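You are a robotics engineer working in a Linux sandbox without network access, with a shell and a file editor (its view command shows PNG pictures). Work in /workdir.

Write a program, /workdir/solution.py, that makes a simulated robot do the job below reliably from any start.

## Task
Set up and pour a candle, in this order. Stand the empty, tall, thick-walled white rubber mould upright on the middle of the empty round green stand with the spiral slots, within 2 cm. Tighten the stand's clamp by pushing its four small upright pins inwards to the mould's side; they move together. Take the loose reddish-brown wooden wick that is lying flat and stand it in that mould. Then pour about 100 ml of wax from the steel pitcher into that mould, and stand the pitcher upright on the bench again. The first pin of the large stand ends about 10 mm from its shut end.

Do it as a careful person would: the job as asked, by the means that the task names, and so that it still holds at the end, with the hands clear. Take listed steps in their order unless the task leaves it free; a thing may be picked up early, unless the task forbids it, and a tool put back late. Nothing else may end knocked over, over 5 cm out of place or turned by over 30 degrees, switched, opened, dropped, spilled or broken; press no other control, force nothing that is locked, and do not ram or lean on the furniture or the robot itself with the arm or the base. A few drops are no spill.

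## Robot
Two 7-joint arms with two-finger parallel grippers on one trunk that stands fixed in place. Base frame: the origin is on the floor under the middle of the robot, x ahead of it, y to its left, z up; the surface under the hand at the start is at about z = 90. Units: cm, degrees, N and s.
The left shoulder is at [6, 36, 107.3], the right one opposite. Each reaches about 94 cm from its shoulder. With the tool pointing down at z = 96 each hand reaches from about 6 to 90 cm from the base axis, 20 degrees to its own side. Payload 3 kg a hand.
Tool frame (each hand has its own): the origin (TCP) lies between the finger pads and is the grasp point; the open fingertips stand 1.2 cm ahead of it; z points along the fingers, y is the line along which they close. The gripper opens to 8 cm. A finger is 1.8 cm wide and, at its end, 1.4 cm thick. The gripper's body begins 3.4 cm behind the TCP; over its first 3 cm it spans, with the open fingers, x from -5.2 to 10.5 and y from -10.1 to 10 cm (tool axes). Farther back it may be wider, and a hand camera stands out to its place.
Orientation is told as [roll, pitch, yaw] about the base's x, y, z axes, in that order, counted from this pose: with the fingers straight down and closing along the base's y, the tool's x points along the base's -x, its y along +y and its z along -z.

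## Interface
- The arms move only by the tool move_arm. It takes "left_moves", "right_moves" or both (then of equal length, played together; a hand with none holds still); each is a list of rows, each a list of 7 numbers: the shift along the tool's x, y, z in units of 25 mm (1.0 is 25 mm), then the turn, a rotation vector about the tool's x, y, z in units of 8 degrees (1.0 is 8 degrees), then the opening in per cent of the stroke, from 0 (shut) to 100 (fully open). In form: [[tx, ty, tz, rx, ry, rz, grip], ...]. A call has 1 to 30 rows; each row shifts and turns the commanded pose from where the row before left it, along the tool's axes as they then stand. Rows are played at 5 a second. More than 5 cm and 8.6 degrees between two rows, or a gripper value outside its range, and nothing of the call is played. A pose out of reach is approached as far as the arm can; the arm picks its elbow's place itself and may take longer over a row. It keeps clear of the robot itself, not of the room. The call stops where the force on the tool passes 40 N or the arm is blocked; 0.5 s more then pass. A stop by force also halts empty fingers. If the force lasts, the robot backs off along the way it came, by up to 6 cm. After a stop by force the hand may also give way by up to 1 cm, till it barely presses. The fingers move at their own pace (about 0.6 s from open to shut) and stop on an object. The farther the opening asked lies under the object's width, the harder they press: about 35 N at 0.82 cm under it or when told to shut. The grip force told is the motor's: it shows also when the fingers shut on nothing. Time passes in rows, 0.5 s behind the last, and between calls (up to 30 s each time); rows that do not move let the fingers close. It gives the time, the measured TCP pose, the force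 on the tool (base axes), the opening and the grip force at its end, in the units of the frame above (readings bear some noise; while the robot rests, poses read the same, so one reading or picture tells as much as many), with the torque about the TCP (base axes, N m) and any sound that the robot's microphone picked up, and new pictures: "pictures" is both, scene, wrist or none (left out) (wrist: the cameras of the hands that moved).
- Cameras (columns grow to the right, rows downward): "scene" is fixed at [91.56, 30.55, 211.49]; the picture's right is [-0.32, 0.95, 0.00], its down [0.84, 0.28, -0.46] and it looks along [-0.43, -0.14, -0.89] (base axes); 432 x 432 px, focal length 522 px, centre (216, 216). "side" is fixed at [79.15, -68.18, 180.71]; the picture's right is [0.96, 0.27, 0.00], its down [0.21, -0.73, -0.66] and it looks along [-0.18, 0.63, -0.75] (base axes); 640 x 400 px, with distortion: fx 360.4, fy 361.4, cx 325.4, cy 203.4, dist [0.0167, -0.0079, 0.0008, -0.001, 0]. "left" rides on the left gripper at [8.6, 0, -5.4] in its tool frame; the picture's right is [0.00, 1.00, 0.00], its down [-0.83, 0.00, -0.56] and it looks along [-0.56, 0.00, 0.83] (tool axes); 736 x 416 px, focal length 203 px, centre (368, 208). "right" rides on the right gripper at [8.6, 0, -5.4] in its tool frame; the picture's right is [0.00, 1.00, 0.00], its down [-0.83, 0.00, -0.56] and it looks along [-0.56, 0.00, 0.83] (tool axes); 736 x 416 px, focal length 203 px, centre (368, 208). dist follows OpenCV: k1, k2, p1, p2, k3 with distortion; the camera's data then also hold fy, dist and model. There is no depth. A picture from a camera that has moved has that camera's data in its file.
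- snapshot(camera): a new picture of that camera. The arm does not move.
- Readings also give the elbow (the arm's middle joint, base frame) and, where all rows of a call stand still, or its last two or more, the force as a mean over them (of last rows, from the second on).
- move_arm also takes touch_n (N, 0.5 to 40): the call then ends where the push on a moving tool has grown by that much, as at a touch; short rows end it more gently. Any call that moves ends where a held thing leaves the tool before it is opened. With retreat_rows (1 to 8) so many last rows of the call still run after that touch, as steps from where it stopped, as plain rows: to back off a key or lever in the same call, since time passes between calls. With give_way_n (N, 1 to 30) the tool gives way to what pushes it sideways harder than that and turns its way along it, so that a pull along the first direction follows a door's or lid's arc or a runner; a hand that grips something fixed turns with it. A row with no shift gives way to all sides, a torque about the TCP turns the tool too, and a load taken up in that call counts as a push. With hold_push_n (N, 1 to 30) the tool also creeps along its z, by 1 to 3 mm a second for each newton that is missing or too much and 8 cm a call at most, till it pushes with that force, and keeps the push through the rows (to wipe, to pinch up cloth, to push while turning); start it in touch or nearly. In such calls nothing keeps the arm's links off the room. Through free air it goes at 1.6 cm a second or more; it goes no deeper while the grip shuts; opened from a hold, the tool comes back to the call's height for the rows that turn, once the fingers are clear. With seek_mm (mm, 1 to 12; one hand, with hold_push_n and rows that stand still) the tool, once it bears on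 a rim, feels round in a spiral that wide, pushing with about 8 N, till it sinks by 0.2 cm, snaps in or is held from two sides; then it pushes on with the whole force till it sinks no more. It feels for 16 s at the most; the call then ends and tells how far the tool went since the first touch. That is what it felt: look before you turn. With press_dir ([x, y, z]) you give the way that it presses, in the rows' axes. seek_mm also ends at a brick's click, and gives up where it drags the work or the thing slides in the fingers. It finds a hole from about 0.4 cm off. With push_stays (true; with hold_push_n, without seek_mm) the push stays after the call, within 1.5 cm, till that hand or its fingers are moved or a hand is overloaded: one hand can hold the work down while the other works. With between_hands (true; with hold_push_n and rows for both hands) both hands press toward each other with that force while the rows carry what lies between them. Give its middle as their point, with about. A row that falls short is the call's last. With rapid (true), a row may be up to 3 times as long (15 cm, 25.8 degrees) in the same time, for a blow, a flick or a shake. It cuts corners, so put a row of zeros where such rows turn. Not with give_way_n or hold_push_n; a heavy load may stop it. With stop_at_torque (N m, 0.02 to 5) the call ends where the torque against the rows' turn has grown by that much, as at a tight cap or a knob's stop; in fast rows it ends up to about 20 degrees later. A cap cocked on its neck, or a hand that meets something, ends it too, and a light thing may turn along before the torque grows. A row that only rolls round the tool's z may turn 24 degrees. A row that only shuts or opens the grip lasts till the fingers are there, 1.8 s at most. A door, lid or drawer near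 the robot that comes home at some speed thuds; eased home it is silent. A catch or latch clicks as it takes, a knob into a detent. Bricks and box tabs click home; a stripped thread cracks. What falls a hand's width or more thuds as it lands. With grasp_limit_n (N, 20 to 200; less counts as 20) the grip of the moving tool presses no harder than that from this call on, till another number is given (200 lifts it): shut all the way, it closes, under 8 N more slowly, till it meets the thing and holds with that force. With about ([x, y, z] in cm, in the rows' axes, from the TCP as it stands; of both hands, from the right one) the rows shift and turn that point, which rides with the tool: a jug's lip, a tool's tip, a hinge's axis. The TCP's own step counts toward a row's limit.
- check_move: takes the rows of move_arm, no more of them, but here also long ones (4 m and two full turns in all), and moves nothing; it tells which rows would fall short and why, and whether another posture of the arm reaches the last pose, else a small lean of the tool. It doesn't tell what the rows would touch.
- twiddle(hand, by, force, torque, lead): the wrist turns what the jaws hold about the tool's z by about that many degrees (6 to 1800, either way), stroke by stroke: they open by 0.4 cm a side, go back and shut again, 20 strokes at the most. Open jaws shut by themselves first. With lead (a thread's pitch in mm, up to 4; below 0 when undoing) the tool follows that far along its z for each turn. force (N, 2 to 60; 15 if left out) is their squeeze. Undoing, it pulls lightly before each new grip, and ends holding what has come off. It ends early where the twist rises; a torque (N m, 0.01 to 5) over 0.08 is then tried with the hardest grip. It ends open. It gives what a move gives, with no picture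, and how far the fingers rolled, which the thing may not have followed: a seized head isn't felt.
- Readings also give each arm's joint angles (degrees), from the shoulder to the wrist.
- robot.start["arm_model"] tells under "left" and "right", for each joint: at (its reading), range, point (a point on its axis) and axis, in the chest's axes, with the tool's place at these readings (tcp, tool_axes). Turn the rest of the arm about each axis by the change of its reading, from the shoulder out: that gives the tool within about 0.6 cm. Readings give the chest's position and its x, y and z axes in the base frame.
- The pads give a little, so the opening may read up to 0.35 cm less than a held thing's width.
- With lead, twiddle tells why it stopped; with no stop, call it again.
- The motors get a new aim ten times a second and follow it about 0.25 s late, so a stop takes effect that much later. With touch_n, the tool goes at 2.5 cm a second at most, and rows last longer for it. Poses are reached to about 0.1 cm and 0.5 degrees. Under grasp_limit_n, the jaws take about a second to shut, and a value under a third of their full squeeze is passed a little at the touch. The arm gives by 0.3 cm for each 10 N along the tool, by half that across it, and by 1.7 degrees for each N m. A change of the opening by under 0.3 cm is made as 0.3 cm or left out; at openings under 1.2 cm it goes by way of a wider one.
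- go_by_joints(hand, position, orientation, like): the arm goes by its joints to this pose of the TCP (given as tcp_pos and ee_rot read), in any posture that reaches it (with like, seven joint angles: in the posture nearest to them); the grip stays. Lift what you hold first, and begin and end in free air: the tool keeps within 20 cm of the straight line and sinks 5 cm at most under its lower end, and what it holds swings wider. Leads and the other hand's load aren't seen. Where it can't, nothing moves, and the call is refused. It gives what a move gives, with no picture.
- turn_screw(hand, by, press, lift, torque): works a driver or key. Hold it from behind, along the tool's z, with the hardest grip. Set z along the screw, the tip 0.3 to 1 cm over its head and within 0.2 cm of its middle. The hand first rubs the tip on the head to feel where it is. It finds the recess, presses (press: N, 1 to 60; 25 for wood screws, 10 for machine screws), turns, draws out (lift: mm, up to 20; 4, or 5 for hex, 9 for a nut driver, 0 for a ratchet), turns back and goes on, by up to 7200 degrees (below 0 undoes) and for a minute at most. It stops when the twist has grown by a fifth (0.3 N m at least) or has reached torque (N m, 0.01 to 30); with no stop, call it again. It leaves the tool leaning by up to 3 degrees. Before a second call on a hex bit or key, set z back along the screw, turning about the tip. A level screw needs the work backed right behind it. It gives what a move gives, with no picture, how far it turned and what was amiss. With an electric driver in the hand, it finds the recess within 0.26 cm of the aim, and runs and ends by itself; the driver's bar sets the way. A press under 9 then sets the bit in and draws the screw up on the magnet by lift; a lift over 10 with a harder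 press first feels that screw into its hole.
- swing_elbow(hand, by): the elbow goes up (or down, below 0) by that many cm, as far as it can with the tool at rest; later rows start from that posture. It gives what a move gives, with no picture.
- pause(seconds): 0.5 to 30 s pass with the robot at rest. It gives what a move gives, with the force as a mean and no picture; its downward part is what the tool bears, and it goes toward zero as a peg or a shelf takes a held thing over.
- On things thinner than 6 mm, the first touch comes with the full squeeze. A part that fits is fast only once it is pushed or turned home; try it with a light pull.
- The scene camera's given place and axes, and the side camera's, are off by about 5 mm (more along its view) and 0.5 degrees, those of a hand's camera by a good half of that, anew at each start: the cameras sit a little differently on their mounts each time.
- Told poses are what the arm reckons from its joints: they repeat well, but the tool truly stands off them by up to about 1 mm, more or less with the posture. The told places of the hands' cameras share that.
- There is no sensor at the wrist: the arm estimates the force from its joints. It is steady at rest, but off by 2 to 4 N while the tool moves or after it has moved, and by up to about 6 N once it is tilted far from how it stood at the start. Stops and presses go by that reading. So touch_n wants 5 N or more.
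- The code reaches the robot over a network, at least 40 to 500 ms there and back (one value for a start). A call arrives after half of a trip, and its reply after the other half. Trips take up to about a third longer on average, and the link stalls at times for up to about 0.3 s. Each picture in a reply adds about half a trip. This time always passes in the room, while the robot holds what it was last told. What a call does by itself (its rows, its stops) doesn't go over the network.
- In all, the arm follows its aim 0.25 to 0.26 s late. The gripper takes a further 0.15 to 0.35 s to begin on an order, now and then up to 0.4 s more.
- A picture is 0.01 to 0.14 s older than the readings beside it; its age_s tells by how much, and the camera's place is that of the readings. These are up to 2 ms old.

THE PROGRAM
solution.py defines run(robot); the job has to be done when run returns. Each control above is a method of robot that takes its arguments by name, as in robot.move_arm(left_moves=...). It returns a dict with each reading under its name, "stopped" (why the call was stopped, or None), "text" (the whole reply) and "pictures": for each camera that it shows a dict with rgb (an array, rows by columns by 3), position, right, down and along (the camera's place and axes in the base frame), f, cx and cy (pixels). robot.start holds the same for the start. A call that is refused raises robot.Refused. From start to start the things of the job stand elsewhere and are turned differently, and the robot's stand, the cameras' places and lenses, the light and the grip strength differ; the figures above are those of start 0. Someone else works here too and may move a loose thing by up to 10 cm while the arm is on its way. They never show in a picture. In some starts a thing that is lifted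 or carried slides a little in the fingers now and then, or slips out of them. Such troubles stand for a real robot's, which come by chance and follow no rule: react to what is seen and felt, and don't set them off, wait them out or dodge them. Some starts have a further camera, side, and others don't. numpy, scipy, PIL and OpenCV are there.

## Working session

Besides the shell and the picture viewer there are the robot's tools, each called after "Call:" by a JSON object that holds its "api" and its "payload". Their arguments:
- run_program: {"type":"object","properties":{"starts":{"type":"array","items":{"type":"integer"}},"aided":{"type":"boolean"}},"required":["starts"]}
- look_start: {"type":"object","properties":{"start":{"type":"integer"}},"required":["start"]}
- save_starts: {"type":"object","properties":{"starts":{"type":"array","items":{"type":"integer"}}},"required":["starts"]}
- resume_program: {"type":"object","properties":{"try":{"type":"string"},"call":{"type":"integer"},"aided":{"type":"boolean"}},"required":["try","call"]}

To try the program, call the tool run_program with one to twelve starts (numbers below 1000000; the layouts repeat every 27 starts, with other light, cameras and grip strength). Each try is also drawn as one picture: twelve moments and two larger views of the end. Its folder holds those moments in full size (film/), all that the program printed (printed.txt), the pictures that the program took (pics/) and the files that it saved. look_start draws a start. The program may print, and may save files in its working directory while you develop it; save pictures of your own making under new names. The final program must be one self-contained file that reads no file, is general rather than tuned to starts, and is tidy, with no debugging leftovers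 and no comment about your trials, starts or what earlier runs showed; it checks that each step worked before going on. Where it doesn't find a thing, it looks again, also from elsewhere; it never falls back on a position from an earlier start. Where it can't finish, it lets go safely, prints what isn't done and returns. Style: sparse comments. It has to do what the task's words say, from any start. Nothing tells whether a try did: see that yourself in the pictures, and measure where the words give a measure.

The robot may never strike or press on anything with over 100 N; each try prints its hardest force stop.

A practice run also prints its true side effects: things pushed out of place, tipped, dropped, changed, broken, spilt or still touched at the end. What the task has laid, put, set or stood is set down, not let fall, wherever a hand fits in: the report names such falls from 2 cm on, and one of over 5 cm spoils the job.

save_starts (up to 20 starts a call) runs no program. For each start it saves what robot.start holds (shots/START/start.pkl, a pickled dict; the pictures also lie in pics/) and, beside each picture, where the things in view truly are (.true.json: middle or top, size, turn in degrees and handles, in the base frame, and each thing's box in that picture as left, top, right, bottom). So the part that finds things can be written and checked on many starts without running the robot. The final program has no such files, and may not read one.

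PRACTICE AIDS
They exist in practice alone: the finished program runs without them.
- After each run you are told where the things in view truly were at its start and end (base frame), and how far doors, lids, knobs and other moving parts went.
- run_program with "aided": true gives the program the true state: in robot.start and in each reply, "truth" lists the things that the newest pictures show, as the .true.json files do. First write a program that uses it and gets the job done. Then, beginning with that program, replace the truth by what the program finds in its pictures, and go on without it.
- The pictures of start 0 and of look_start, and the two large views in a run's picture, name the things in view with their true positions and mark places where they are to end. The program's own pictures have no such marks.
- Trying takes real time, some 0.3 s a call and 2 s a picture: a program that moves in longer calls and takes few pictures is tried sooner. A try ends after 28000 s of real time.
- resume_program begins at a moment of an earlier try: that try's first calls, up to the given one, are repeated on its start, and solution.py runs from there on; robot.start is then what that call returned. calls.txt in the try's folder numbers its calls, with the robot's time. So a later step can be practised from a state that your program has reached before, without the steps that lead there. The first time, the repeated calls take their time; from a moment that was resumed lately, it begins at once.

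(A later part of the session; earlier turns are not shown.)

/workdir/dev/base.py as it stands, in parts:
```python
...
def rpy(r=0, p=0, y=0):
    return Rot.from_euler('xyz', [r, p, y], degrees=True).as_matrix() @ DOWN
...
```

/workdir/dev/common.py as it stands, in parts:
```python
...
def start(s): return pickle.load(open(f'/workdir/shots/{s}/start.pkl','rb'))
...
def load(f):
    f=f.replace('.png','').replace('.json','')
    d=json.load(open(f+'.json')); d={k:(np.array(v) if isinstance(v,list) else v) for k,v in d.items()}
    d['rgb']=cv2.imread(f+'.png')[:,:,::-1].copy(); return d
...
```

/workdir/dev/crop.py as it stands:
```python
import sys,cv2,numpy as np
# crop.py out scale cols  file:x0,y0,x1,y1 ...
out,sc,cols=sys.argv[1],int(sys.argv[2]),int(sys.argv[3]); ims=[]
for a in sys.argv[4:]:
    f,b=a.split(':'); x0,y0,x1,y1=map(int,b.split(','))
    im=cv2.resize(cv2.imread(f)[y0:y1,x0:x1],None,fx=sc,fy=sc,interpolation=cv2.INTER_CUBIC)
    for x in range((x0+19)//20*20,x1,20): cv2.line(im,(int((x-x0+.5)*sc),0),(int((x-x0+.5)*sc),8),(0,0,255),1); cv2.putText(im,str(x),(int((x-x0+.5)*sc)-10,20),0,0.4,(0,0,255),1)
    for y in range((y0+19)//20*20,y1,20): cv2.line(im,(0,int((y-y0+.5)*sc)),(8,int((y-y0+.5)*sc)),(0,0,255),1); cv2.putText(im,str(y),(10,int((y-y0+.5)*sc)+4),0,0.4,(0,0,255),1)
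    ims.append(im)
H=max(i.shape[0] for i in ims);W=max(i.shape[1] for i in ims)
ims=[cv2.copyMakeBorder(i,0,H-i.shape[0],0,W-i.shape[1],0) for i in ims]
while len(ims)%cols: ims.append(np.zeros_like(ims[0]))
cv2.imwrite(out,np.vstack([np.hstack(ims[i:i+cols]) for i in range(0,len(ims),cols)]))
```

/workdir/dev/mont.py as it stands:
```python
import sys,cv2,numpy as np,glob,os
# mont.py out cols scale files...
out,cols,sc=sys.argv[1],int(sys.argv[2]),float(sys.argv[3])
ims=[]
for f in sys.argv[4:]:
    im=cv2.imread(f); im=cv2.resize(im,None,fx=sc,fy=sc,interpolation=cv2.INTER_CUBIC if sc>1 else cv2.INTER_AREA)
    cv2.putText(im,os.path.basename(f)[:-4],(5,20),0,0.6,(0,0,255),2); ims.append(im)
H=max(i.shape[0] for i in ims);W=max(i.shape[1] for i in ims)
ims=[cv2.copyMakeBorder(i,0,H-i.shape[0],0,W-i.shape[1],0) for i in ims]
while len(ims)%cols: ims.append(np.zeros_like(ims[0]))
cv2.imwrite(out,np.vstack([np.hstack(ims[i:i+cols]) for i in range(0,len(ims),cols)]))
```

Call:
{"api": "resume_program", "payload": {"try": "runs/011_start0", "call": 59, "aided": true}}

```text
start 0: the program ran to its end; ended at 100 s after 43 calls; force stops 0; side effects: none; picture: runs/013_start0/film.png
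truly, at the start (base frame, cm): spare candle mould middle [60.6, -15.2, 93.5], turned 174.0 degrees; large centring stand top [50.0, 10.0, 91.5], turned -95.0 degrees; first pin of the large stand middle [50.0, 4.3, 91.9], slid to -0.5 (shut -0.6, open 1.9); spare wooden wick middle [40.0, 2.4, 90.4], turned 0.0 degrees; steel pouring pitcher middle [41.4, 45.1, 96.0], turned -75.0 degrees; bench casting area top [68.5, 10.0, 90.0], turned -90.0 degrees; thank-you card middle [60.5, 37.5, 90.0], turned -96.0 degrees; third pin of the large stand middle [50.0, 15.6, 91.9], slid to -0.5 (shut -0.6, open 1.9); small candle middle [73.8, 29.7, 93.3], turned 10.0 degrees; small flat lid mould middle [67.3, 22.0, 90.5], turned -90.0 degrees; second pin of the large stand middle [55.6, 9.9, 91.9], slid to -0.5 (shut -0.6, open 1.9); large stand spiral plate middle [50.0, 9.9, 91.2], turned to -14.0 degrees (shut -14.0, open 51.0); ink pad middle [59.9, 50.5, 90.7], turned -90.0 degrees; fourth pin of the large stand middle [44.4, 10.0, 91.9], slid to -0.5 (shut -0.6, open 1.9); large centring stand middle [50.0, 10.0, 90.4], turned -90.0 degrees; wick bar middle [84.5, 33.4, 98.7], turned -91.0 degrees
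truly, at the end (base frame, cm): spare candle mould middle [50.0, 10.5, 95.0], turned -164.0 degrees; large centring stand top [50.1, 10.6, 91.5], turned -74.0 degrees; first pin of the large stand middle [50.0, 5.7, 91.9], slid to 0.28 (shut -0.6, open 1.9); spare wooden wick middle [49.9, 10.5, 98.4], turned 0.0 degrees; steel pouring pitcher middle [41.4, 45.1, 96.0], turned -75.0 degrees; bench casting area top [68.5, 10.0, 90.0], turned -90.0 degrees; fourth pin of the large stand middle [45.2, 10.7, 91.9], slid to 0.28 (shut -0.6, open 1.9); second pin of the large stand middle [54.9, 10.6, 91.9], slid to 0.28 (shut -0.6, open 1.9); large stand spiral plate middle [50.1, 10.6, 91.2], turned to 7.7 degrees (shut -14.0, open 51.0); large centring stand middle [50.1, 10.6, 90.4], turned -91.0 degrees; flat disc casting middle [70.2, -0.9, 91.2], turned -90.0 degrees; large flat lid mould middle [70.2, -0.9, 90.7], turned -90.0 degrees; flat pot lid middle [66.8, 10.5, 90.3], turned -90.0 degrees; small flat lid mould middle [67.3, 22.0, 90.5], turned -90.0 degrees; knobbed disc casting middle [75.6, 13.2, 92.2], turned -66.0 degrees; small finned lid mould middle [75.6, 13.2, 91.7], turned -66.0 degrees
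truly, parts that move: first pin of the large stand slides from -6 (shut) to 19 (open) mm: -5 at the start, -5 to 2.8 on the way, 2.8 at the end; third pin of the large stand slides from -6 (shut) to 19 (open) mm: -5 at the start, -5 to 2.8 on the way, 2.8 at the end; second pin of the large stand slides from -6 (shut) to 19 (open) mm: -5 at the start, -5 to 2.8 on the way, 2.8 at the end; large stand spiral plate turns from -14 (shut) to 51 (open) degrees: -14 at the start, -14 to 7.7 on the way, 7.7 at the end; fourth pin of the large stand slides from -6 (shut) to 19 (open) mm: -5 at the start, -5 to 2.8 on the way, 2.8 at the end
 {'name': 'spare wooden wick', 'centre': [42.0, 8.1, 107.4], 'yaw': 0.0, 'tilt': 0, 'foot_top_z': [101.0, 113.8]}
go left t 87.2 [ 50.   10.5 112. ] err [-0.04 -0.03 -0.01] 0.14 F [-0.5, 0.8, -0.4] w 0.03 [5.2, -9.4, 23.6, 121.1, 4.1, 67.6, 26.9]
   T {'name': 'spare wooden wick', 'centre': [50.0, 10.5, 106.3], 'yaw': 0.0, 'tilt': 0, 'foot_top_z': [100.0, 112.7]}
go left t 89.0 [ 50.   10.5 105.5] err [ 0.02 -0.03  0.05] 0.0 F [1.3, 2.0, 0.8] w 0.03 [5.5, -6.1, 24.1, 127.5, 3.0, 58.1, 27.8]
   T {'name': 'spare wooden wick', 'centre': [50.0, 10.5, 99.8], 'yaw': 0.0, 'tilt': 0, 'foot_top_z': [93.5, 106.2]}
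go left t 90.8 [ 50.   10.5 104.8] err [ 0.    0.05 -0.09] 0.0 F [0.7, 1.4, 0.4] w 0.03 [5.5, -5.6, 24.1, 128.3, 2.8, 56.9, 27.9]
   T {'name': 'spare wooden wick', 'centre': [50.0, 10.6, 99.1], 'yaw': 0.0, 'tilt': 0, 'foot_top_z': [92.7, 105.4]}
go left t 91.9 [ 50.   10.5 104.6] err [-0.07  0.02  0.02] 0.0 F [1.1, 2.4, 0.1] w 0.03 [5.5, -5.7, 24.1, 128.5, 2.8, 56.7, 28.0]
   T {'name': 'spare wooden wick', 'centre': [49.9, 10.5, 99.0], 'yaw': 0.0, 'tilt': 0, 'foot_top_z': [92.6, 105.3]}
go left t 93.1 [ 50.   10.5 104.4] err [ 0.06 -0.05 -0.02] 0.0 F [-0.6, 2.6, 0.2] w 0.03 [5.5, -5.2, 24.2, 128.4, 2.6, 56.4, 28.1]
   T {'name': 'spare wooden wick', 'centre': [50.0, 10.5, 98.7], 'yaw': 0.0, 'tilt': 0, 'foot_top_z': [92.4, 105.1]}
go left t 94.1 [ 50.   10.5 104.3] err [0.04 0.05 0.09] 0.0 F [-0.4, 2.2, -0.5] w 0.03 [5.5, -5.4, 24.1, 128.5, 2.7, 56.4, 28.0]
   T {'name': 'spare wooden wick', 'centre': [50.0, 10.6, 98.7], 'yaw': 0.0, 'tilt': 0, 'foot_top_z': [92.4, 105.1]}
go left t 95.4 [ 50.   10.5 104.2] err [-0.05  0.02 -0.04] 0.0 F [0.9, 3.0, 0.3] w 0.03 [5.5, -5.3, 24.2, 128.9, 2.7, 56.0, 28.1]
   T {'name': 'spare wooden wick', 'centre': [49.9, 10.5, 98.5], 'yaw': 0.0, 'tilt': 0, 'foot_top_z': [92.1, 104.9]}
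go left t 96.4 [ 50.   10.5 104.1] err [-0.04 -0.05  0.01] 0.0 F [0.8, 2.5, 1.5] w 0.03 [5.5, -5.2, 24.2, 128.8, 2.6, 56.0, 28.2]
   T {'name': 'spare wooden wick', 'centre': [49.9, 10.5, 98.5], 'yaw': 0.0, 'tilt': 0, 'foot_top_z': [92.1, 104.8]}
jaws left 2.44 0.1 [0.9, 2.6, 0.2] None
   T {'name': 'spare wooden wick', 'centre': [49.9, 10.5, 98.4], 'yaw': 0.0, 'tilt': 0, 'foot_top_z': [92.1, 104.8]}
go left t 99.6 [ 50.   10.5 112. ] err [ 0.   -0.01  0.02] 0.1 F [2.0, 1.3, -1.5] w 2.44 [5.6, -9.4, 23.2, 121.1, 4.0, 67.6, 26.9]
   T {'name': 'spare wooden wick', 'centre': [49.9, 10.5, 98.4], 'yaw': 0.0, 'tilt': 0, 'foot_top_z': [92.1, 104.8]}
```

```bash
cd /workdir; cat runs/013_start0/printed.txt | cut -c1-130; ls runs/013_start0/pics/*.png | tail -24 | xargs -n1 basename | tr '\n' ' '
```

```text
go left t 67.8 [ 40.03   5.03 113.62] err [ 0.02  0.1  -0.09] 0.28 F [-1.9, 0.7, 1.4] w 2.81 [21.1, -28.5, 10.3, 145.3, 55.8, 52.2
   T {'name': 'spare wooden wick', 'centre': [40.0, -0.7, 107.1], 'yaw': 0.0, 'tilt': 44, 'foot_top_z': [102.0, 112.2]}
go left t 69.8 [ 40.03   2.99 111.43] err [ 0.02 -0.09  0.06] 0.28 F [-1.3, 2.1, -1.5] w 2.81 [22.6, -24.9, 12.4, 145.1, 58.6, 47.
   T {'name': 'spare wooden wick', 'centre': [40.0, -0.7, 107.1], 'yaw': 0.0, 'tilt': 44, 'foot_top_z': [102.0, 112.2]}
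jaws left 0.03 35.3 [-1.9, 2.4, -1.1] None
   T {'name': 'spare wooden wick', 'centre': [40.0, -0.8, 107.2], 'yaw': 0.0, 'tilt': 42, 'foot_top_z': [102.0, 112.5]}
jaws right 3.66 0.1 [0.3, 3.7, -1.1] None
   T {'name': 'spare wooden wick', 'centre': [40.0, -0.9, 107.3], 'yaw': 0.0, 'tilt': 43, 'foot_top_z': [102.2, 112.5]}
go right t 75.5 [ 40.01  -8.6  108.87] err [-0.04 -0.05 -0.13] 0.58 F [0.9, 2.9, -0.2] w 3.66 [41.7, -28.9, -13.4, 153.6, 58.2, 44
   T {'name': 'spare wooden wick', 'centre': [40.0, -0.9, 107.3], 'yaw': 0.0, 'tilt': 43, 'foot_top_z': [102.2, 112.5]}
go right t 78.7 [ 42 -15 112] err [0.06 0.04 0.1 ] 0.51 F [0.8, 2.3, -1.5] w 3.66 [8.2, -26.5, 19.4, 136.6, 9.2, 68.8, -7.2]
go right t 82.6 [ 50  -8 106] err [-0.1   0.   -0.08] 0.19 F [0.6, 3.5, 0.8] w 3.66 [3.3, -8.4, 17.2, 137.6, 70.1, 54.5, 64.5]
go left t 85.2 [ 42   8 113] err [0.04 0.05 0.06] 0.0 F [0.3, 1.3, -2.5] w 0.03 [9.0, -20.3, 25.8, 129.1, 9.2, 69.6, 30.1]
   T {'name': 'spare wooden wick', 'centre': [42.0, 8.1, 107.4], 'yaw': 0.0, 'tilt': 0, 'foot_top_z': [101.0, 113.8]}
go left t 87.2 [ 50.   10.5 112. ] err [-0.04 -0.03 -0.01] 0.14 F [-0.5, 0.8, -0.4] w 0.03 [5.2, -9.4, 23.6, 121.1, 4.1, 67.6, 26.
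   T {'name': 'spare wooden wick', 'centre': [50.0, 10.5, 106.3], 'yaw': 0.0, 'tilt': 0, 'foot_top_z': [100.0, 112.7]}
go left t 89.0 [ 50.   10.5 105.5] err [ 0.02 -0.03  0.05] 0.0 F [1.3, 2.0, 0.8] w 0.03 [5.5, -6.1, 24.1, 127.5, 3.0, 58.1, 27.8]
   T {'name': 'spare wooden wick', 'centre': [50.0, 10.5, 99.8], 'yaw': 0.0, 'tilt': 0, 'foot_top_z': [93.5, 106.2]}
go left t 90.8 [ 50.   10.5 104.8] err [ 0.    0.05 -0.09] 0.0 F [0.7, 1.4, 0.4] w 0.03 [5.5, -5.6, 24.1, 128.3, 2.8, 56.9, 27.9]
   T {'name': 'spare wooden wick', 'centre': [50.0, 10.6, 99.1], 'yaw': 0.0, 'tilt': 0, 'foot_top_z': [92.7, 105.4]}
go left t 91.9 [ 50.   10.5 104.6] err [-0.07  0.02  0.02] 0.0 F [1.1, 2.4, 0.1] w 0.03 [5.5, -5.7, 24.1, 128.5, 2.8, 56.7, 28.0]
   T {'name': 'spare wooden wick', 'centre': [49.9, 10.5, 99.0], 'yaw': 0.0, 'tilt': 0, 'foot_top_z': [92.6, 105.3]}
go left t 93.1 [ 50.   10.5 104.4] err [ 0.06 -0.05 -0.02] 0.0 F [-0.6, 2.6, 0.2] w 0.03 [5.5, -5.2, 24.2, 128.4, 2.6, 56.4, 28.1]
   T {'name': 'spare wooden wick', 'centre': [50.0, 10.5, 98.7], 'yaw': 0.0, 'tilt': 0, 'foot_top_z': [92.4, 105.1]}
go left t 94.1 [ 50.   10.5 104.3] err [0.04 0.05 0.09] 0.0 F [-0.4, 2.2, -0.5] w 0.03 [5.5, -5.4, 24.1, 128.5, 2.7, 56.4, 28.0]
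   T {'name': 'spare wooden wick', 'centre': [50.0, 10.6, 98.7], 'yaw': 0.0, 'tilt': 0, 'foot_top_z': [92.4, 105.1]}
go left t 95.4 [ 50.   10.5 104.2] err [-0.05  0.02 -0.04] 0.0 F [0.9, 3.0, 0.3] w 0.03 [5.5, -5.3, 24.2, 128.9, 2.7, 56.0, 28.1]
   T {'name': 'spare wooden wick', 'centre': [49.9, 10.5, 98.5], 'yaw': 0.0, 'tilt': 0, 'foot_top_z': [92.1, 104.9]}
go left t 96.4 [ 50.   10.5 104.1] err [-0.04 -0.05  0.01] 0.0 F [0.8, 2.5, 1.5] w 0.03 [5.5, -5.2, 24.2, 128.8, 2.6, 56.0, 28.2]
   T {'name': 'spare wooden wick', 'centre': [49.9, 10.5, 98.5], 'yaw': 0.0, 'tilt': 0, 'foot_top_z': [92.1, 104.8]}
jaws left 2.44 0.1 [0.9, 2.6, 0.2] None
   T {'name': 'spare wooden wick', 'centre': [49.9, 10.5, 98.4], 'yaw': 0.0, 'tilt': 0, 'foot_top_z': [92.1, 104.8]}
go left t 99.6 [ 50.   10.5 112. ] err [ 0.   -0.01  0.02] 0.1 F [2.0, 1.3, -1.5] w 2.44 [5.6, -9.4, 23.2, 121.1, 4.0, 67.6, 26.9]
   T {'name': 'spare wooden wick', 'centre': [49.9, 10.5, 98.4], 'yaw': 0.0, 'tilt': 0, 'foot_top_z': [92.1, 104.8]}
077_left.png 078_right.png 081_left.png 082_right.png 084_left.png 086_left.png 087_right.png 093_left.png 094_right.png 096_left.png 097_right.png 099_left.png 100_right.png 103_left.png 105_left.png 107_left.png 109_left.png 111_left.png 114_left.png 116_left.png 117_right.png 119_left.png 120_right.png 121_side.png 
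```

```bash
cd /workdir/runs/013_start0/pics; python ../../../dev/mont.py ../../../view/a.png 2 1 077_left.png 082_right.png 096_left.png 097_right.png 114_left.png 100_right.png 119_left.png 120_right.png
```

```text
(no output)
```

View /workdir/view/a.png

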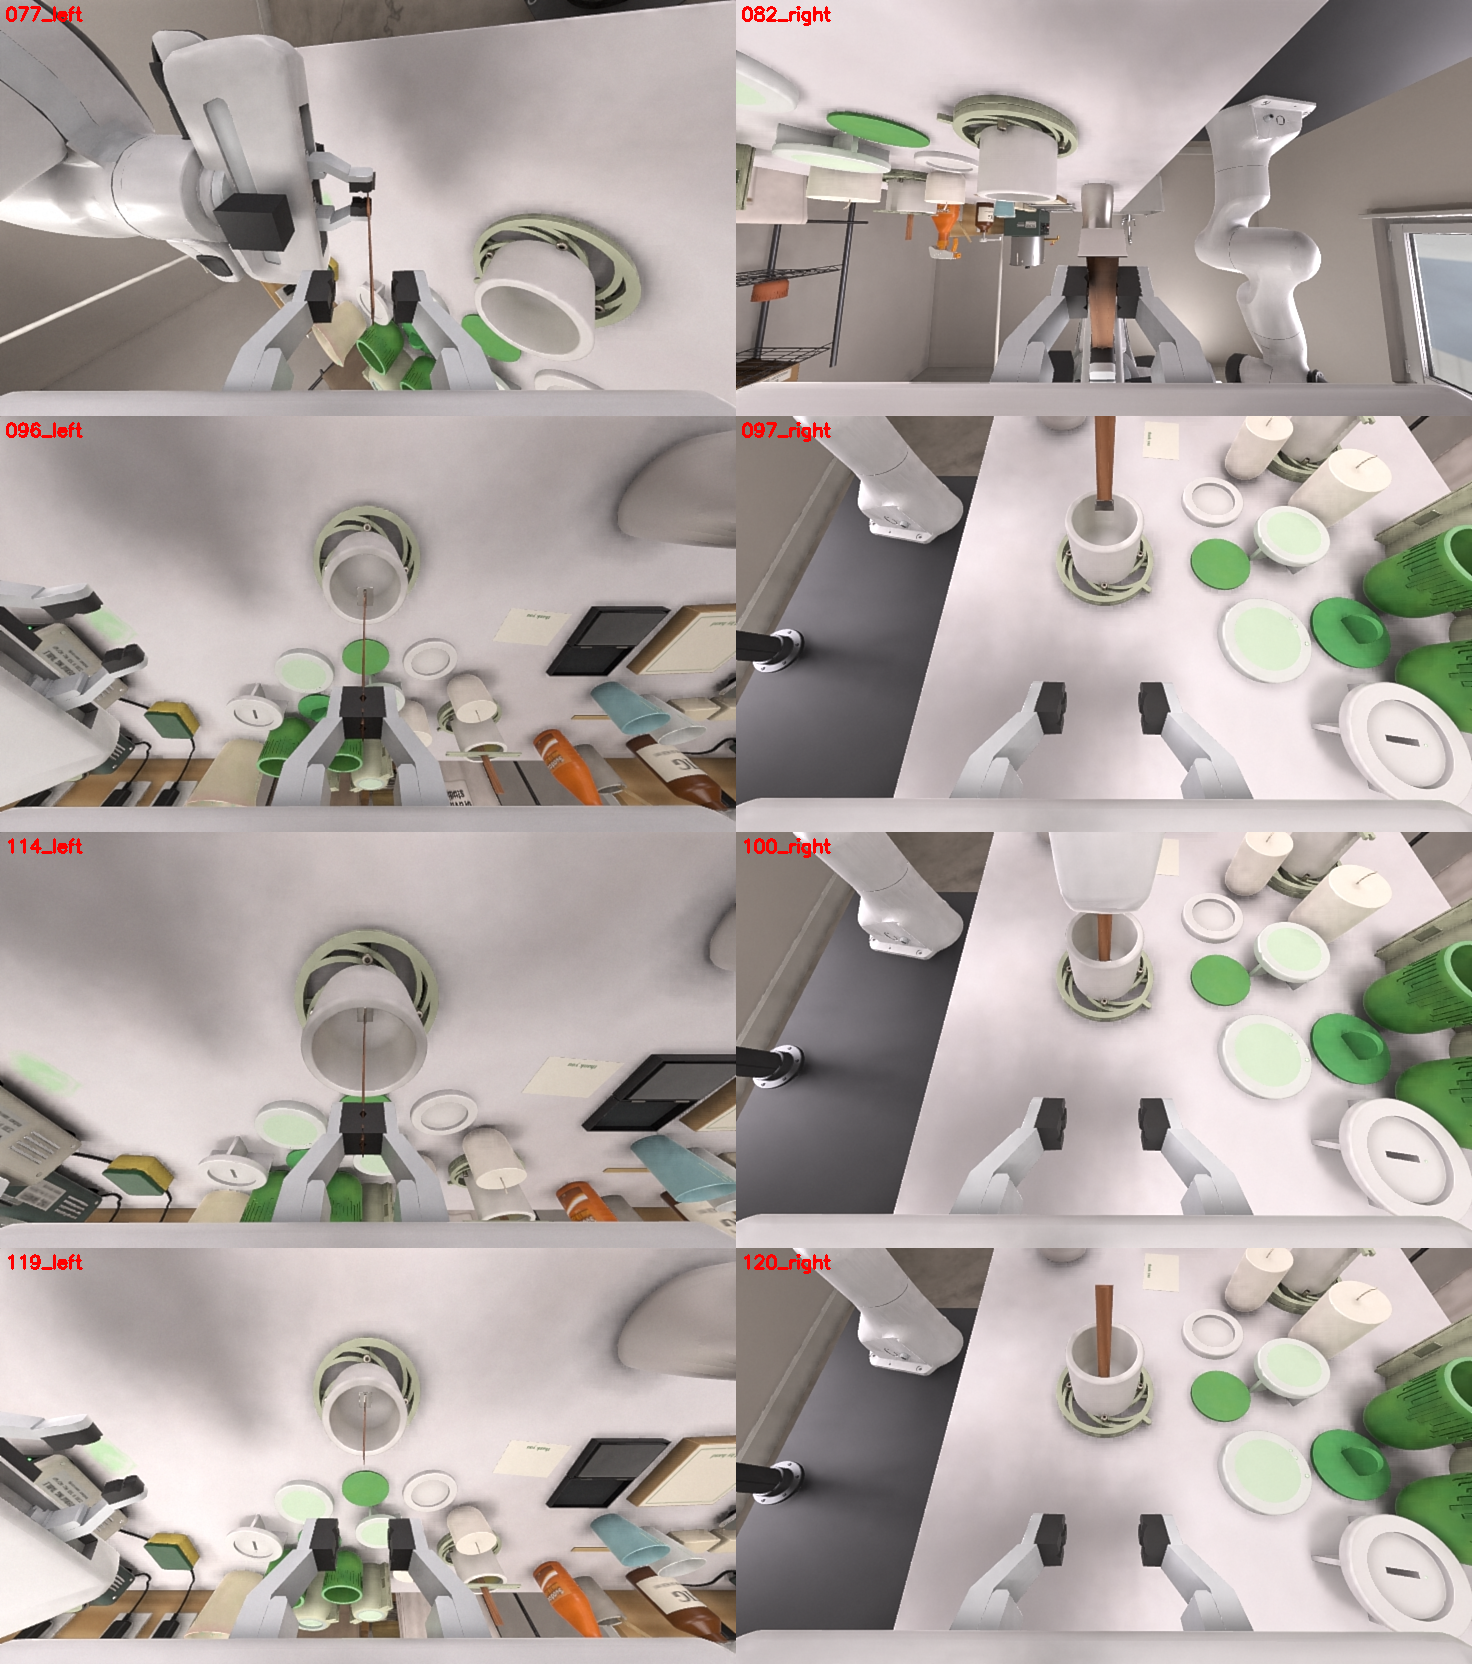

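```bash
cd /workdir; python dev/crop.py view/a.png 6 2 shots/0/pics/000_right.png:170,245,320,395 shots/0/pics/000_right.png:415,245,565,395 runs/013_start0/pics/120_right.png:240,245,390,395 runs/013_start0/pics/120_right.png:380,245,530,395; cat shots/0/pics/000_right.json; python - <<'EOF'
import pickle
d=pickle.load(open('/workdir/shots/0/start.pkl','rb'))
print({k:(v if k not in('pictures','arm_model','text') else '...') for k,v in d.items()})
print({k:v for k,v in d['pictures']['right'].items() if k!='rgb'})
EOF
```

```text
{"position": [41.41, -12.5, 132.01], "right": [0.0008, 1.0, -0.0007], "down": [0.8274, -0.0003, 0.5617], "along": [0.5617, -0.001, -0.8274], "f": 203.0, "cx": 368.0, "cy": 208.0, "age_s": 0.079}{'stopped': None, 'text': '...', 'time': 0.0, 'left_tcp_pos': [54.43, 30.4, 122.09], 'left_ee_rot': [0.0, 0.0, 0.0], 'left_force': [0.0, 0.0, 0.0], 'left_moment': [0.0, 0.0, 0.0], 'left_grip_width': 7.99, 'left_gripper_force': 0.0, 'left_joint angles': [2.2, -13.4, 3.9, 111.3, 0.9, 82.0, 5.8], 'left_elbow': [6.7, 35.42, 139.89], 'right_tcp_pos': [50.13, -12.5, 126.57], 'right_ee_rot': [0.0, 0.0, -0.1], 'right_force': [0.0, 0.0, 0.0], 'right_moment': [0.0, 0.0, 0.0], 'right_grip_width': 7.99, 'right_gripper_force': 0.0, 'right_joint angles': [20.2, -10.1, 7.0, 101.3, 1.2, 88.8, 27.1], 'right_elbow': [8.0, -34.19, 139.79], 'chest position': [0.0, -0.0, 107.3], 'chest axes': [[1.0, -0.0002, 0.0], [0.0002, 1.0, 0.0], [0.0, 0.0, 1.0]], 'pictures': '...', 'arm_model': '...'}
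{'position': array([ 41.41, -12.5 , 132.01]), 'right': array([ 8.e-04,  1.e+00, -7.e-04]), 'down': array([ 8.274e-01, -3.000e-04,  5.617e-01]), 'along': array([ 0.5617, -0.001 , -0.8274]), 'f': 203.0, 'cx': 368.0, 'cy': 208.0, 'age_s': 0.079}
```

View /workdir/view/a.png

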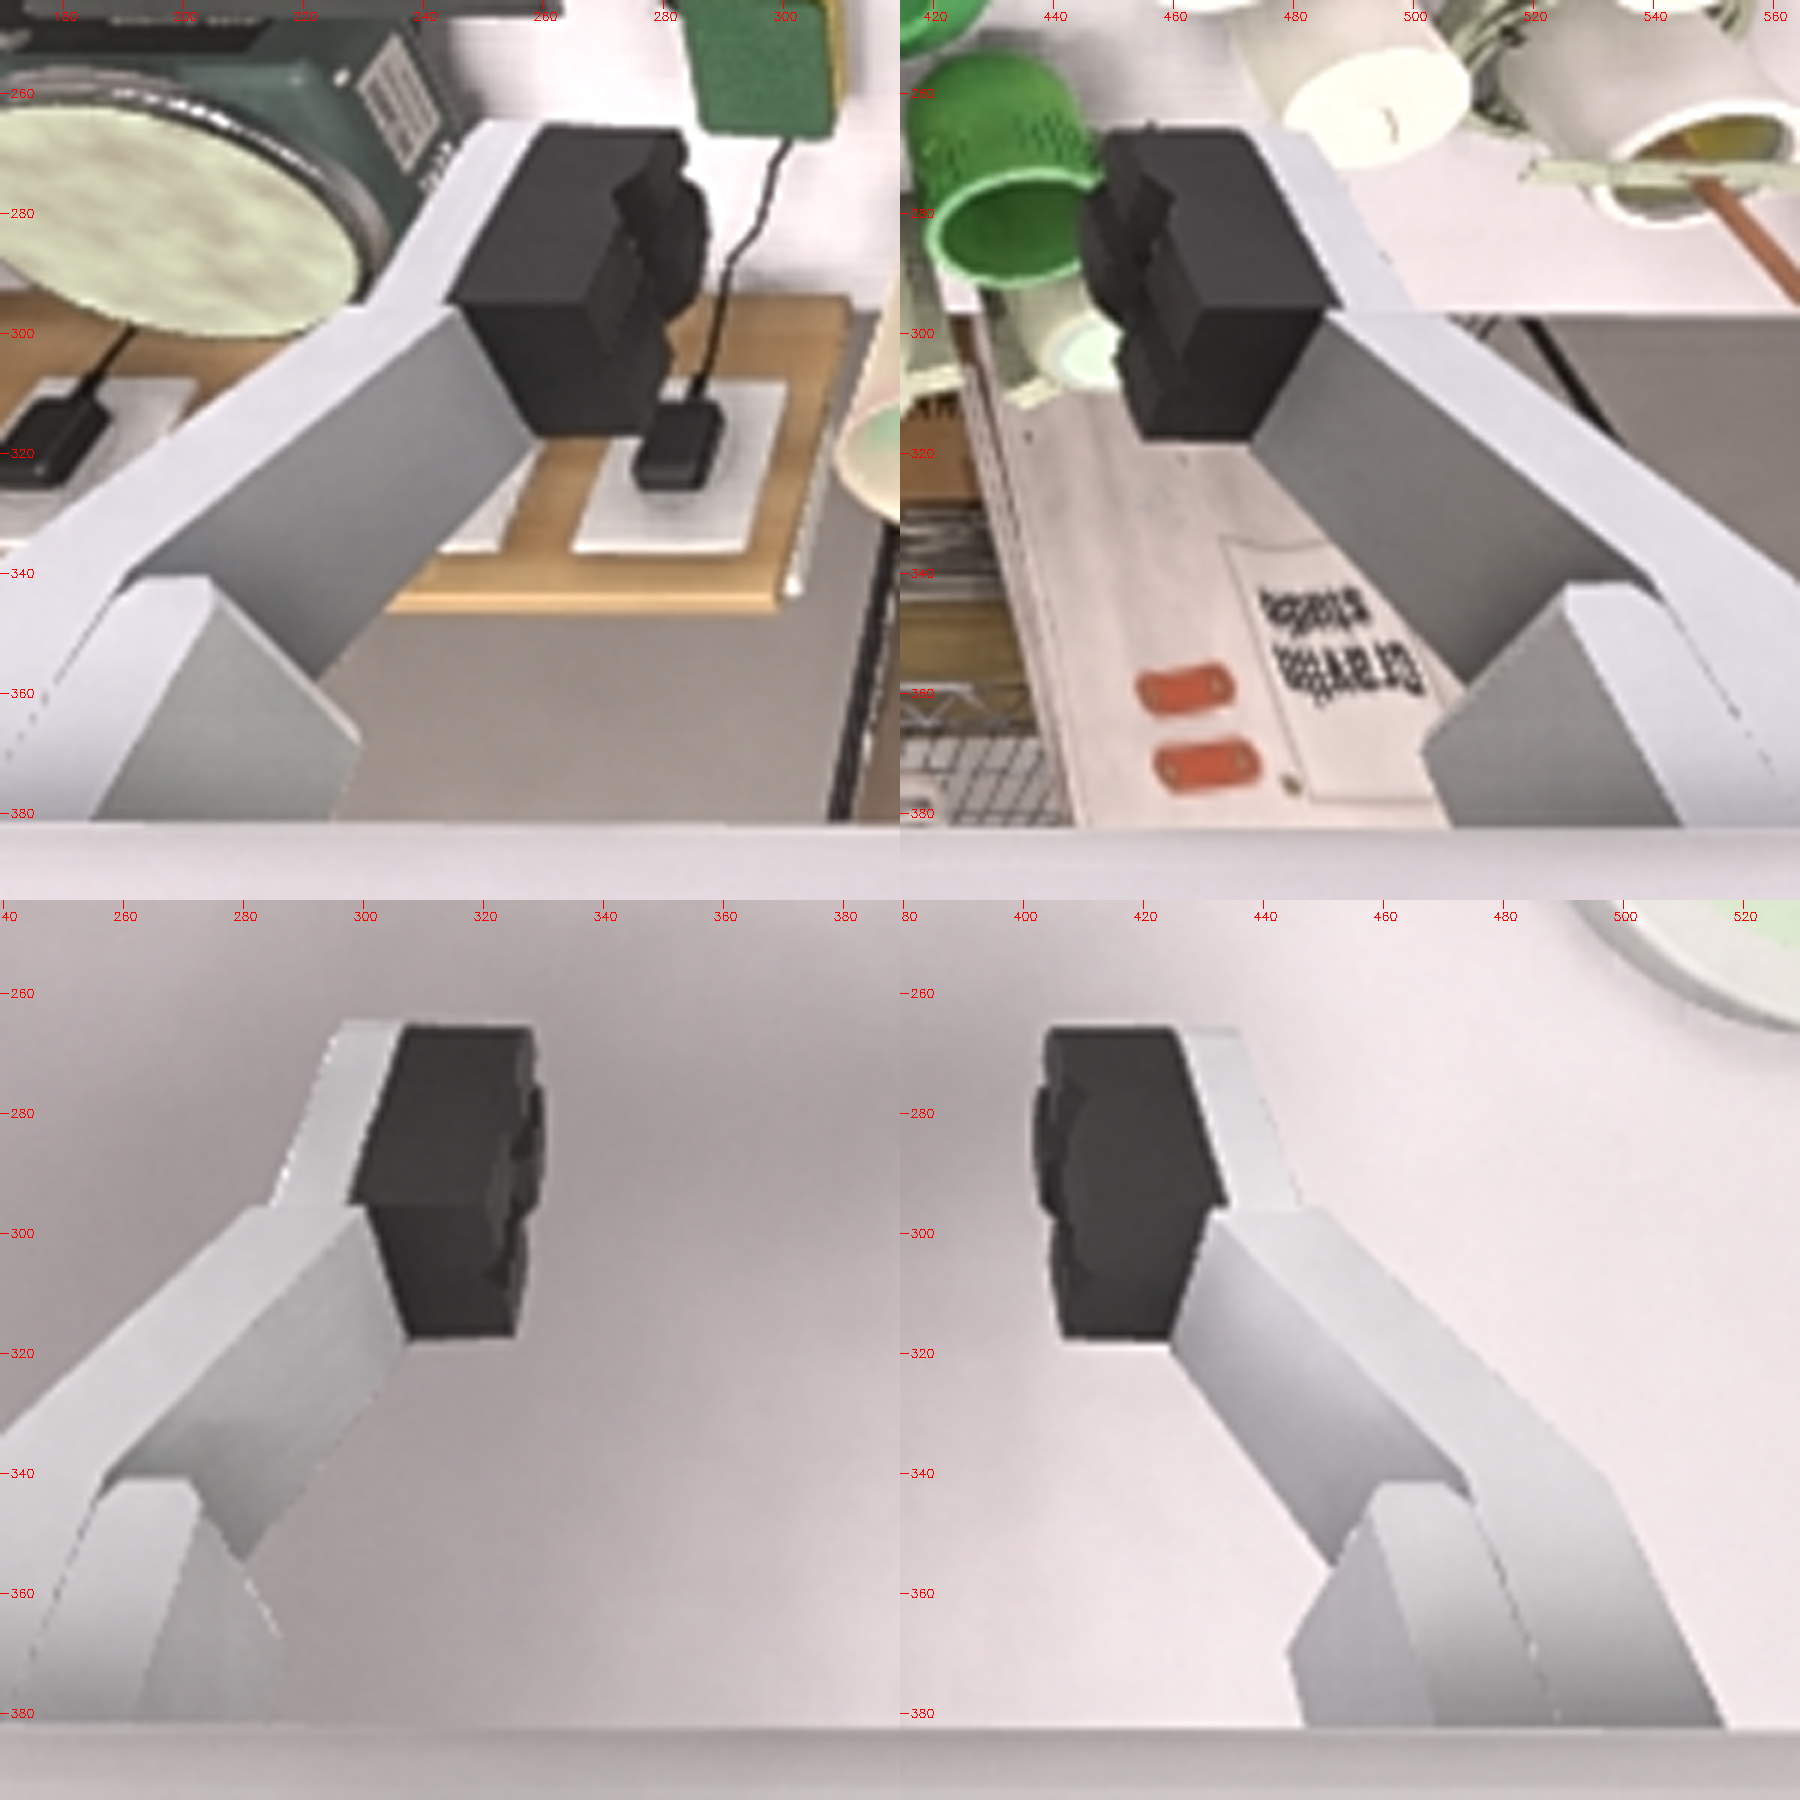

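```bash
cd /workdir; cat > /tmp/l.py <<'EOF'
import sys; sys.path.insert(0,'dev')
from common import *
from base import rpy
from scipy.spatial.transform import Rotation as Rot
ims=[]
for s in range(0,40):
    d=start(s)
    for h in ('left','right'):
        c=d['pictures'][h]; R=rpy(*d[h+'_ee_rot']); p=np.array(d[h+'_tcp_pos'])
        if s<10: print(s,h,np.round(R.T@(c['position']-p),2),np.round(R.T@c['along'],4),np.round(R.T@c['right'],4),d[h+'_grip_width'],c['f'],c['cx'],c['cy'],c['rgb'].shape, 'dist' in c)
        if s<12: ims.append(np.hstack([c['rgb'][250:335,225:305],c['rgb'][250:335,430:510]]))
im=np.vstack([np.hstack(ims[i:i+4]) for i in range(0,24,4)])
cv2.imwrite('view/a.png',cv2.resize(im[:,:,::-1],None,fx=2.5,fy=2.5,interpolation=cv2.INTER_CUBIC))
EOF
python /tmp/l.py
```

```text
0 left [ 8.71  0.14 -5.35] [-5.619e-01 -6.000e-04  8.271e-01] [-2.e-04  1.e+00  5.e-04] 7.99 203.0 368.0 208.0 (416, 736, 3) False
0 right [ 8.72 -0.02 -5.44] [-0.5617 -0.      0.8274] [9.e-04 1.e+00 7.e-04] 7.99 203.0 368.0 208.0 (416, 736, 3) False
1 left [ 8.65 -0.14 -5.36] [-0.5633 -0.0013  0.8262] [-3.0e-04  1.0e+00  1.2e-03] 7.99 203.0 368.0 208.0 (416, 736, 3) False
1 right [ 8.54 -0.04 -5.43] [-0.5633 -0.0015  0.8263] [-9.0e-04  1.0e+00  1.1e-03] 7.99 203.0 368.0 208.0 (416, 736, 3) False
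2 left [ 8.51  0.07 -5.41] [-5.622e-01 -1.000e-04  8.270e-01] [-9.e-04  1.e+00 -3.e-04] 8.0 203.0 368.0 208.0 (416, 736, 3) False
2 right [ 8.62  0.1  -5.47] [-0.5616 -0.001   0.8274] [-1.3e-03  1.0e+00  4.0e-04] 8.0 203.0 368.0 208.0 (416, 736, 3) False
3 left [ 8.66  0.11 -5.41] [-5.627e-01 -2.000e-04  8.266e-01] [-1.3e-03  1.0e+00 -6.0e-04] 8.0 203.0 368.0 208.0 (416, 736, 3) False
3 right [ 8.68  0.01 -5.41] [-5.627e-01  3.000e-04  8.266e-01] [-9.e-04  1.e+00 -1.e-03] 8.0 203.0 368.0 208.0 (416, 736, 3) False
4 left [ 8.74 -0.01 -5.39] [-0.5628 -0.0015  0.8266] [-1.8e-03  1.0e+00  6.0e-04] 7.99 203.0 368.0 208.0 (416, 736, 3) False
4 right [ 8.67 -0.08 -5.44] [-0.5621 -0.0015  0.8271] [-1.6e-03  1.0e+00  7.0e-04] 7.99 203.0 368.0 208.0 (416, 736, 3) False
5 left [ 8.66 -0.14 -5.37] [-5.615e-01  7.000e-04  8.275e-01] [-2.e-04  1.e+00 -9.e-04] 7.99 203.0 368.0 208.0 (416, 736, 3) False
5 right [ 8.54 -0.03 -5.43] [-5.620e-01  8.000e-04  8.271e-01] [ 0.e+00  1.e+00 -9.e-04] 7.99 203.0 368.0 208.0 (416, 736, 3) False
6 left [ 8.69 -0.07 -5.37] [-0.5619  0.0011  0.8272] [ 8.e-04  1.e+00 -8.e-04] 8.0 203.0 368.0 208.0 (416, 736, 3) False
6 right [ 8.58 -0.05 -5.41] [-5.624e-01  8.000e-04  8.268e-01] [ 0.     1.    -0.001] 8.0 203.0 368.0 208.0 (416, 736, 3) False
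7 left [ 8.45 -0.14 -5.25] [-0.5629 -0.0016  0.8265] [4.0e-04 1.0e+00 2.3e-03] 8.01 203.0 368.0 208.0 (416, 736, 3) False
7 right [ 8.5   0.02 -5.43] [-0.562  -0.0012  0.8272] [-4.0e-04  1.0e+00  1.1e-03] 8.01 203.0 368.0 208.0 (416, 736, 3) False
8 left [ 8.58 -0.13 -5.4 ] [-0.5616  0.0011  0.8275] [ 5.0e-04  1.0e+00 -1.1e-03] 8.0 203.0 368.0 208.0 (416, 736, 3) False
8 right [ 8.53 -0.01 -5.45] [-0.5622  0.0009  0.827 ] [-2.0e-04  1.0e+00 -1.2e-03] 8.0 203.0 368.0 208.0 (416, 736, 3) False
9 left [ 8.76  0.02 -5.38] [-5.629e-01  3.000e-04  8.264e-01] [-7.e-04  1.e+00 -7.e-04] 8.0 203.0 368.0 208.0 (416, 736, 3) False
9 right [ 8.66 -0.09 -5.43] [-5.620e-01  4.000e-04  8.271e-01] [-2.e-04  1.e+00 -6.e-04] 8.0 203.0 368.0 208.0 (416, 736, 3) False
```

View /workdir/view/a.png

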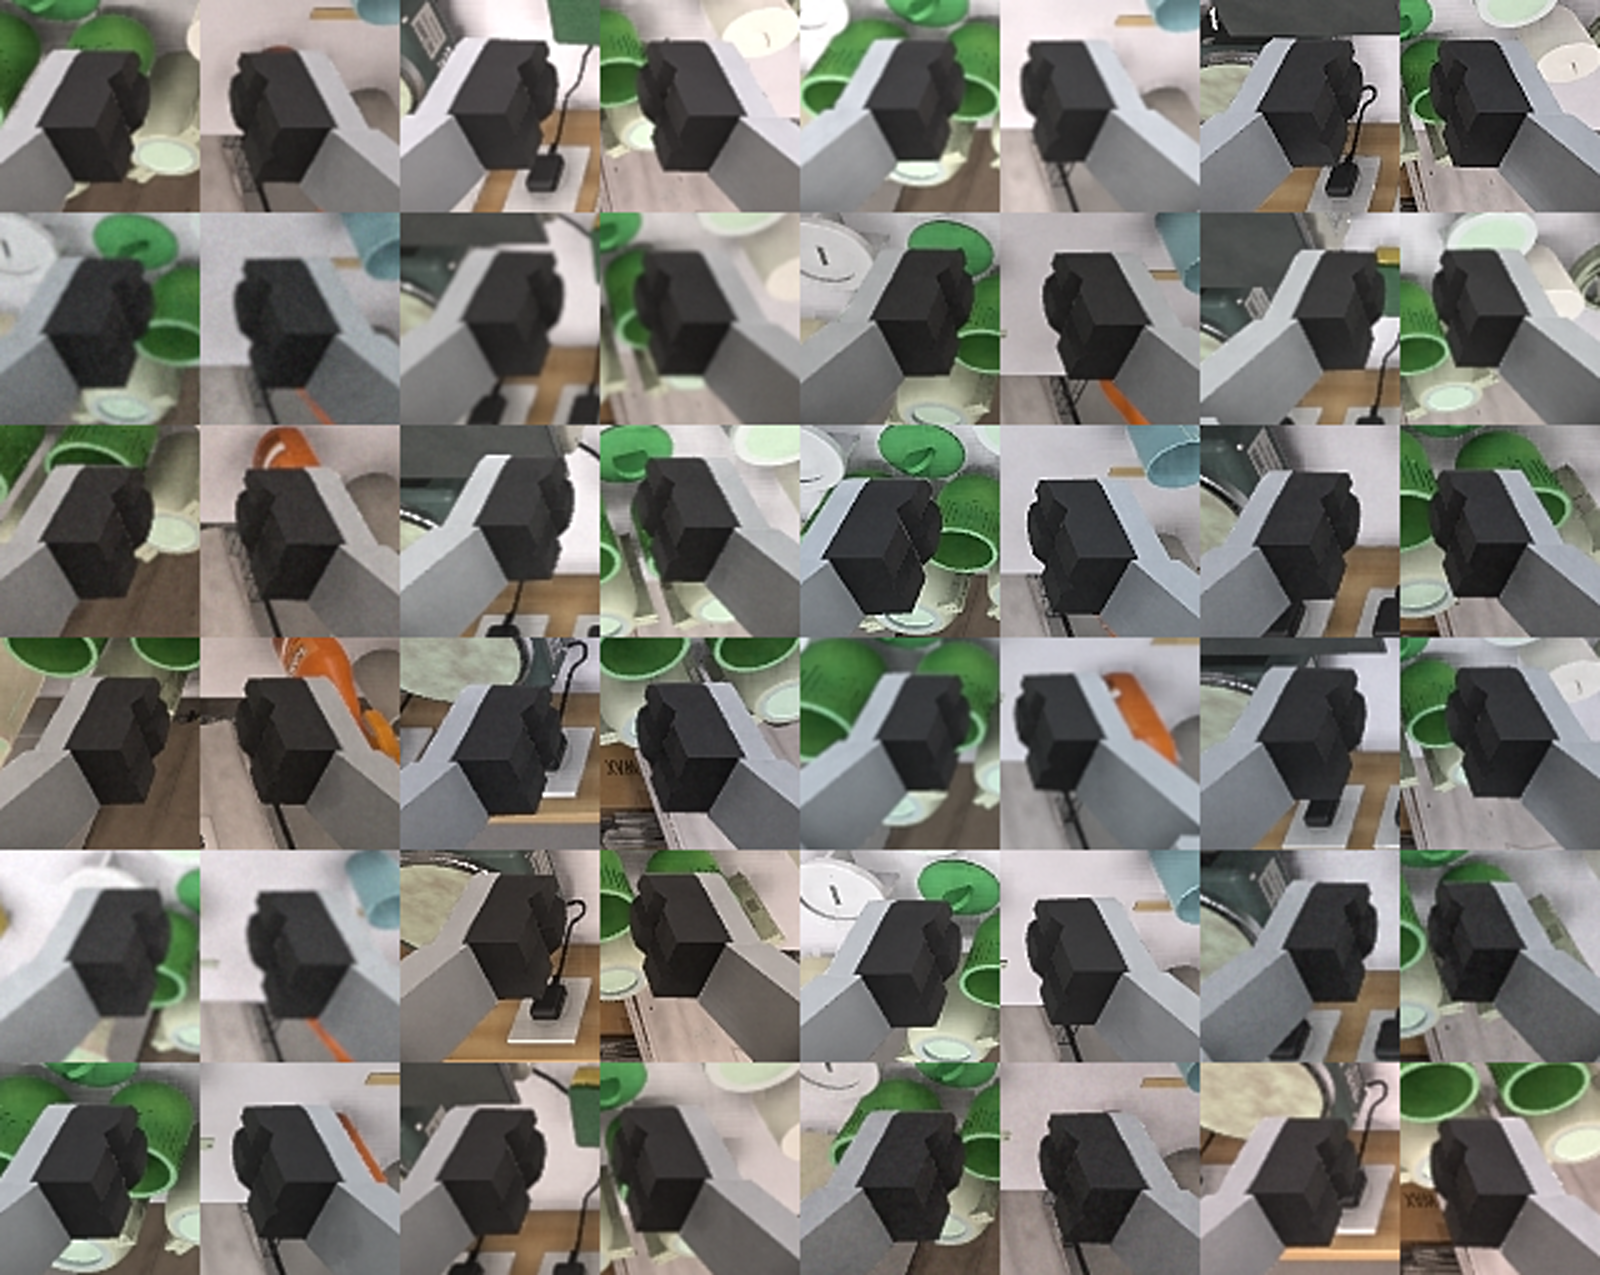

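```bash
cd /workdir; cat > /tmp/l.py <<'EOF'
import sys; sys.path.insert(0,'dev')
from common import *
from base import rpy
def mount(f,p):
    c=load(f); A=np.array([c['right'],c['down'],c['along']]).T
    N=np.array([[0,1,0],[-0.827,0,-0.5623],[-0.5623,0,0.827]]).T
    R=A@N.T
    print(f, np.round(R.T@(c['position']-np.array(p)),2))
d='runs/013_start0/pics/'
mount(d+'096_left',[49.96,10.47,111.99]); mount(d+'099_left',[50.02,10.47,105.55]); mount(d+'077_left',[40.05,5.13,113.53]); mount(d+'093_left',[42.04,8.05,113.06])
mount(d+'097_right',[49.9,-8,105.92]); mount(d+'087_right',[39.97,-8.65,108.74])
d='runs/011_start0/pics/'
mount(d+'052_right',[39.99,-1.5,101.96]);mount(d+'055_right',[40,-1.51,93.05])
EOF
python /tmp/l.py; python - <<'EOF'
import pickle
d=pickle.load(open('/workdir/shots/0/start.pkl','rb'))
print(d['text'][:2500])
EOF
```

```text
runs/013_start0/pics/096_left [ 8.63  0.15 -5.36]
runs/013_start0/pics/099_left [ 8.68  0.17 -5.29]
runs/013_start0/pics/077_left [ 8.69 -0.13 -2.44]
runs/013_start0/pics/093_left [ 8.7   0.13 -5.35]
runs/013_start0/pics/097_right [ 8.63 -0.04 -5.46]
runs/013_start0/pics/087_right [ 8.59  0.07 -5.47]
runs/011_start0/pics/052_right [ 8.64  0.13 -5.48]
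runs/011_start0/pics/055_right [ 8.64  0.09 -5.44]
time: 0.0
left_tcp_pos: [54.43, 30.4, 122.09]
left_ee_rot: [0.0, 0.0, 0.0]
left_force: [0.0, 0.0, 0.0]
left_moment: [0.0, 0.0, 0.0]
left_grip_width: 7.99
left_gripper_force: 0.0
left_joint angles: [2.2, -13.4, 3.9, 111.3, 0.9, 82.0, 5.8]
left_elbow: [6.7, 35.42, 139.89]
right_tcp_pos: [50.13, -12.5, 126.57]
right_ee_rot: [0.0, 0.0, -0.1]
right_force: [0.0, 0.0, 0.0]
right_moment: [0.0, 0.0, 0.0]
right_grip_width: 7.99
right_gripper_force: 0.0
right_joint angles: [20.2, -10.1, 7.0, 101.3, 1.2, 88.8, 27.1]
right_elbow: [8.0, -34.19, 139.79]
chest position: [0.0, -0.0, 107.3]
chest axes: [[1.0, -0.0002, 0.0], [0.0002, 1.0, 0.0], [0.0, 0.0, 1.0]]
```

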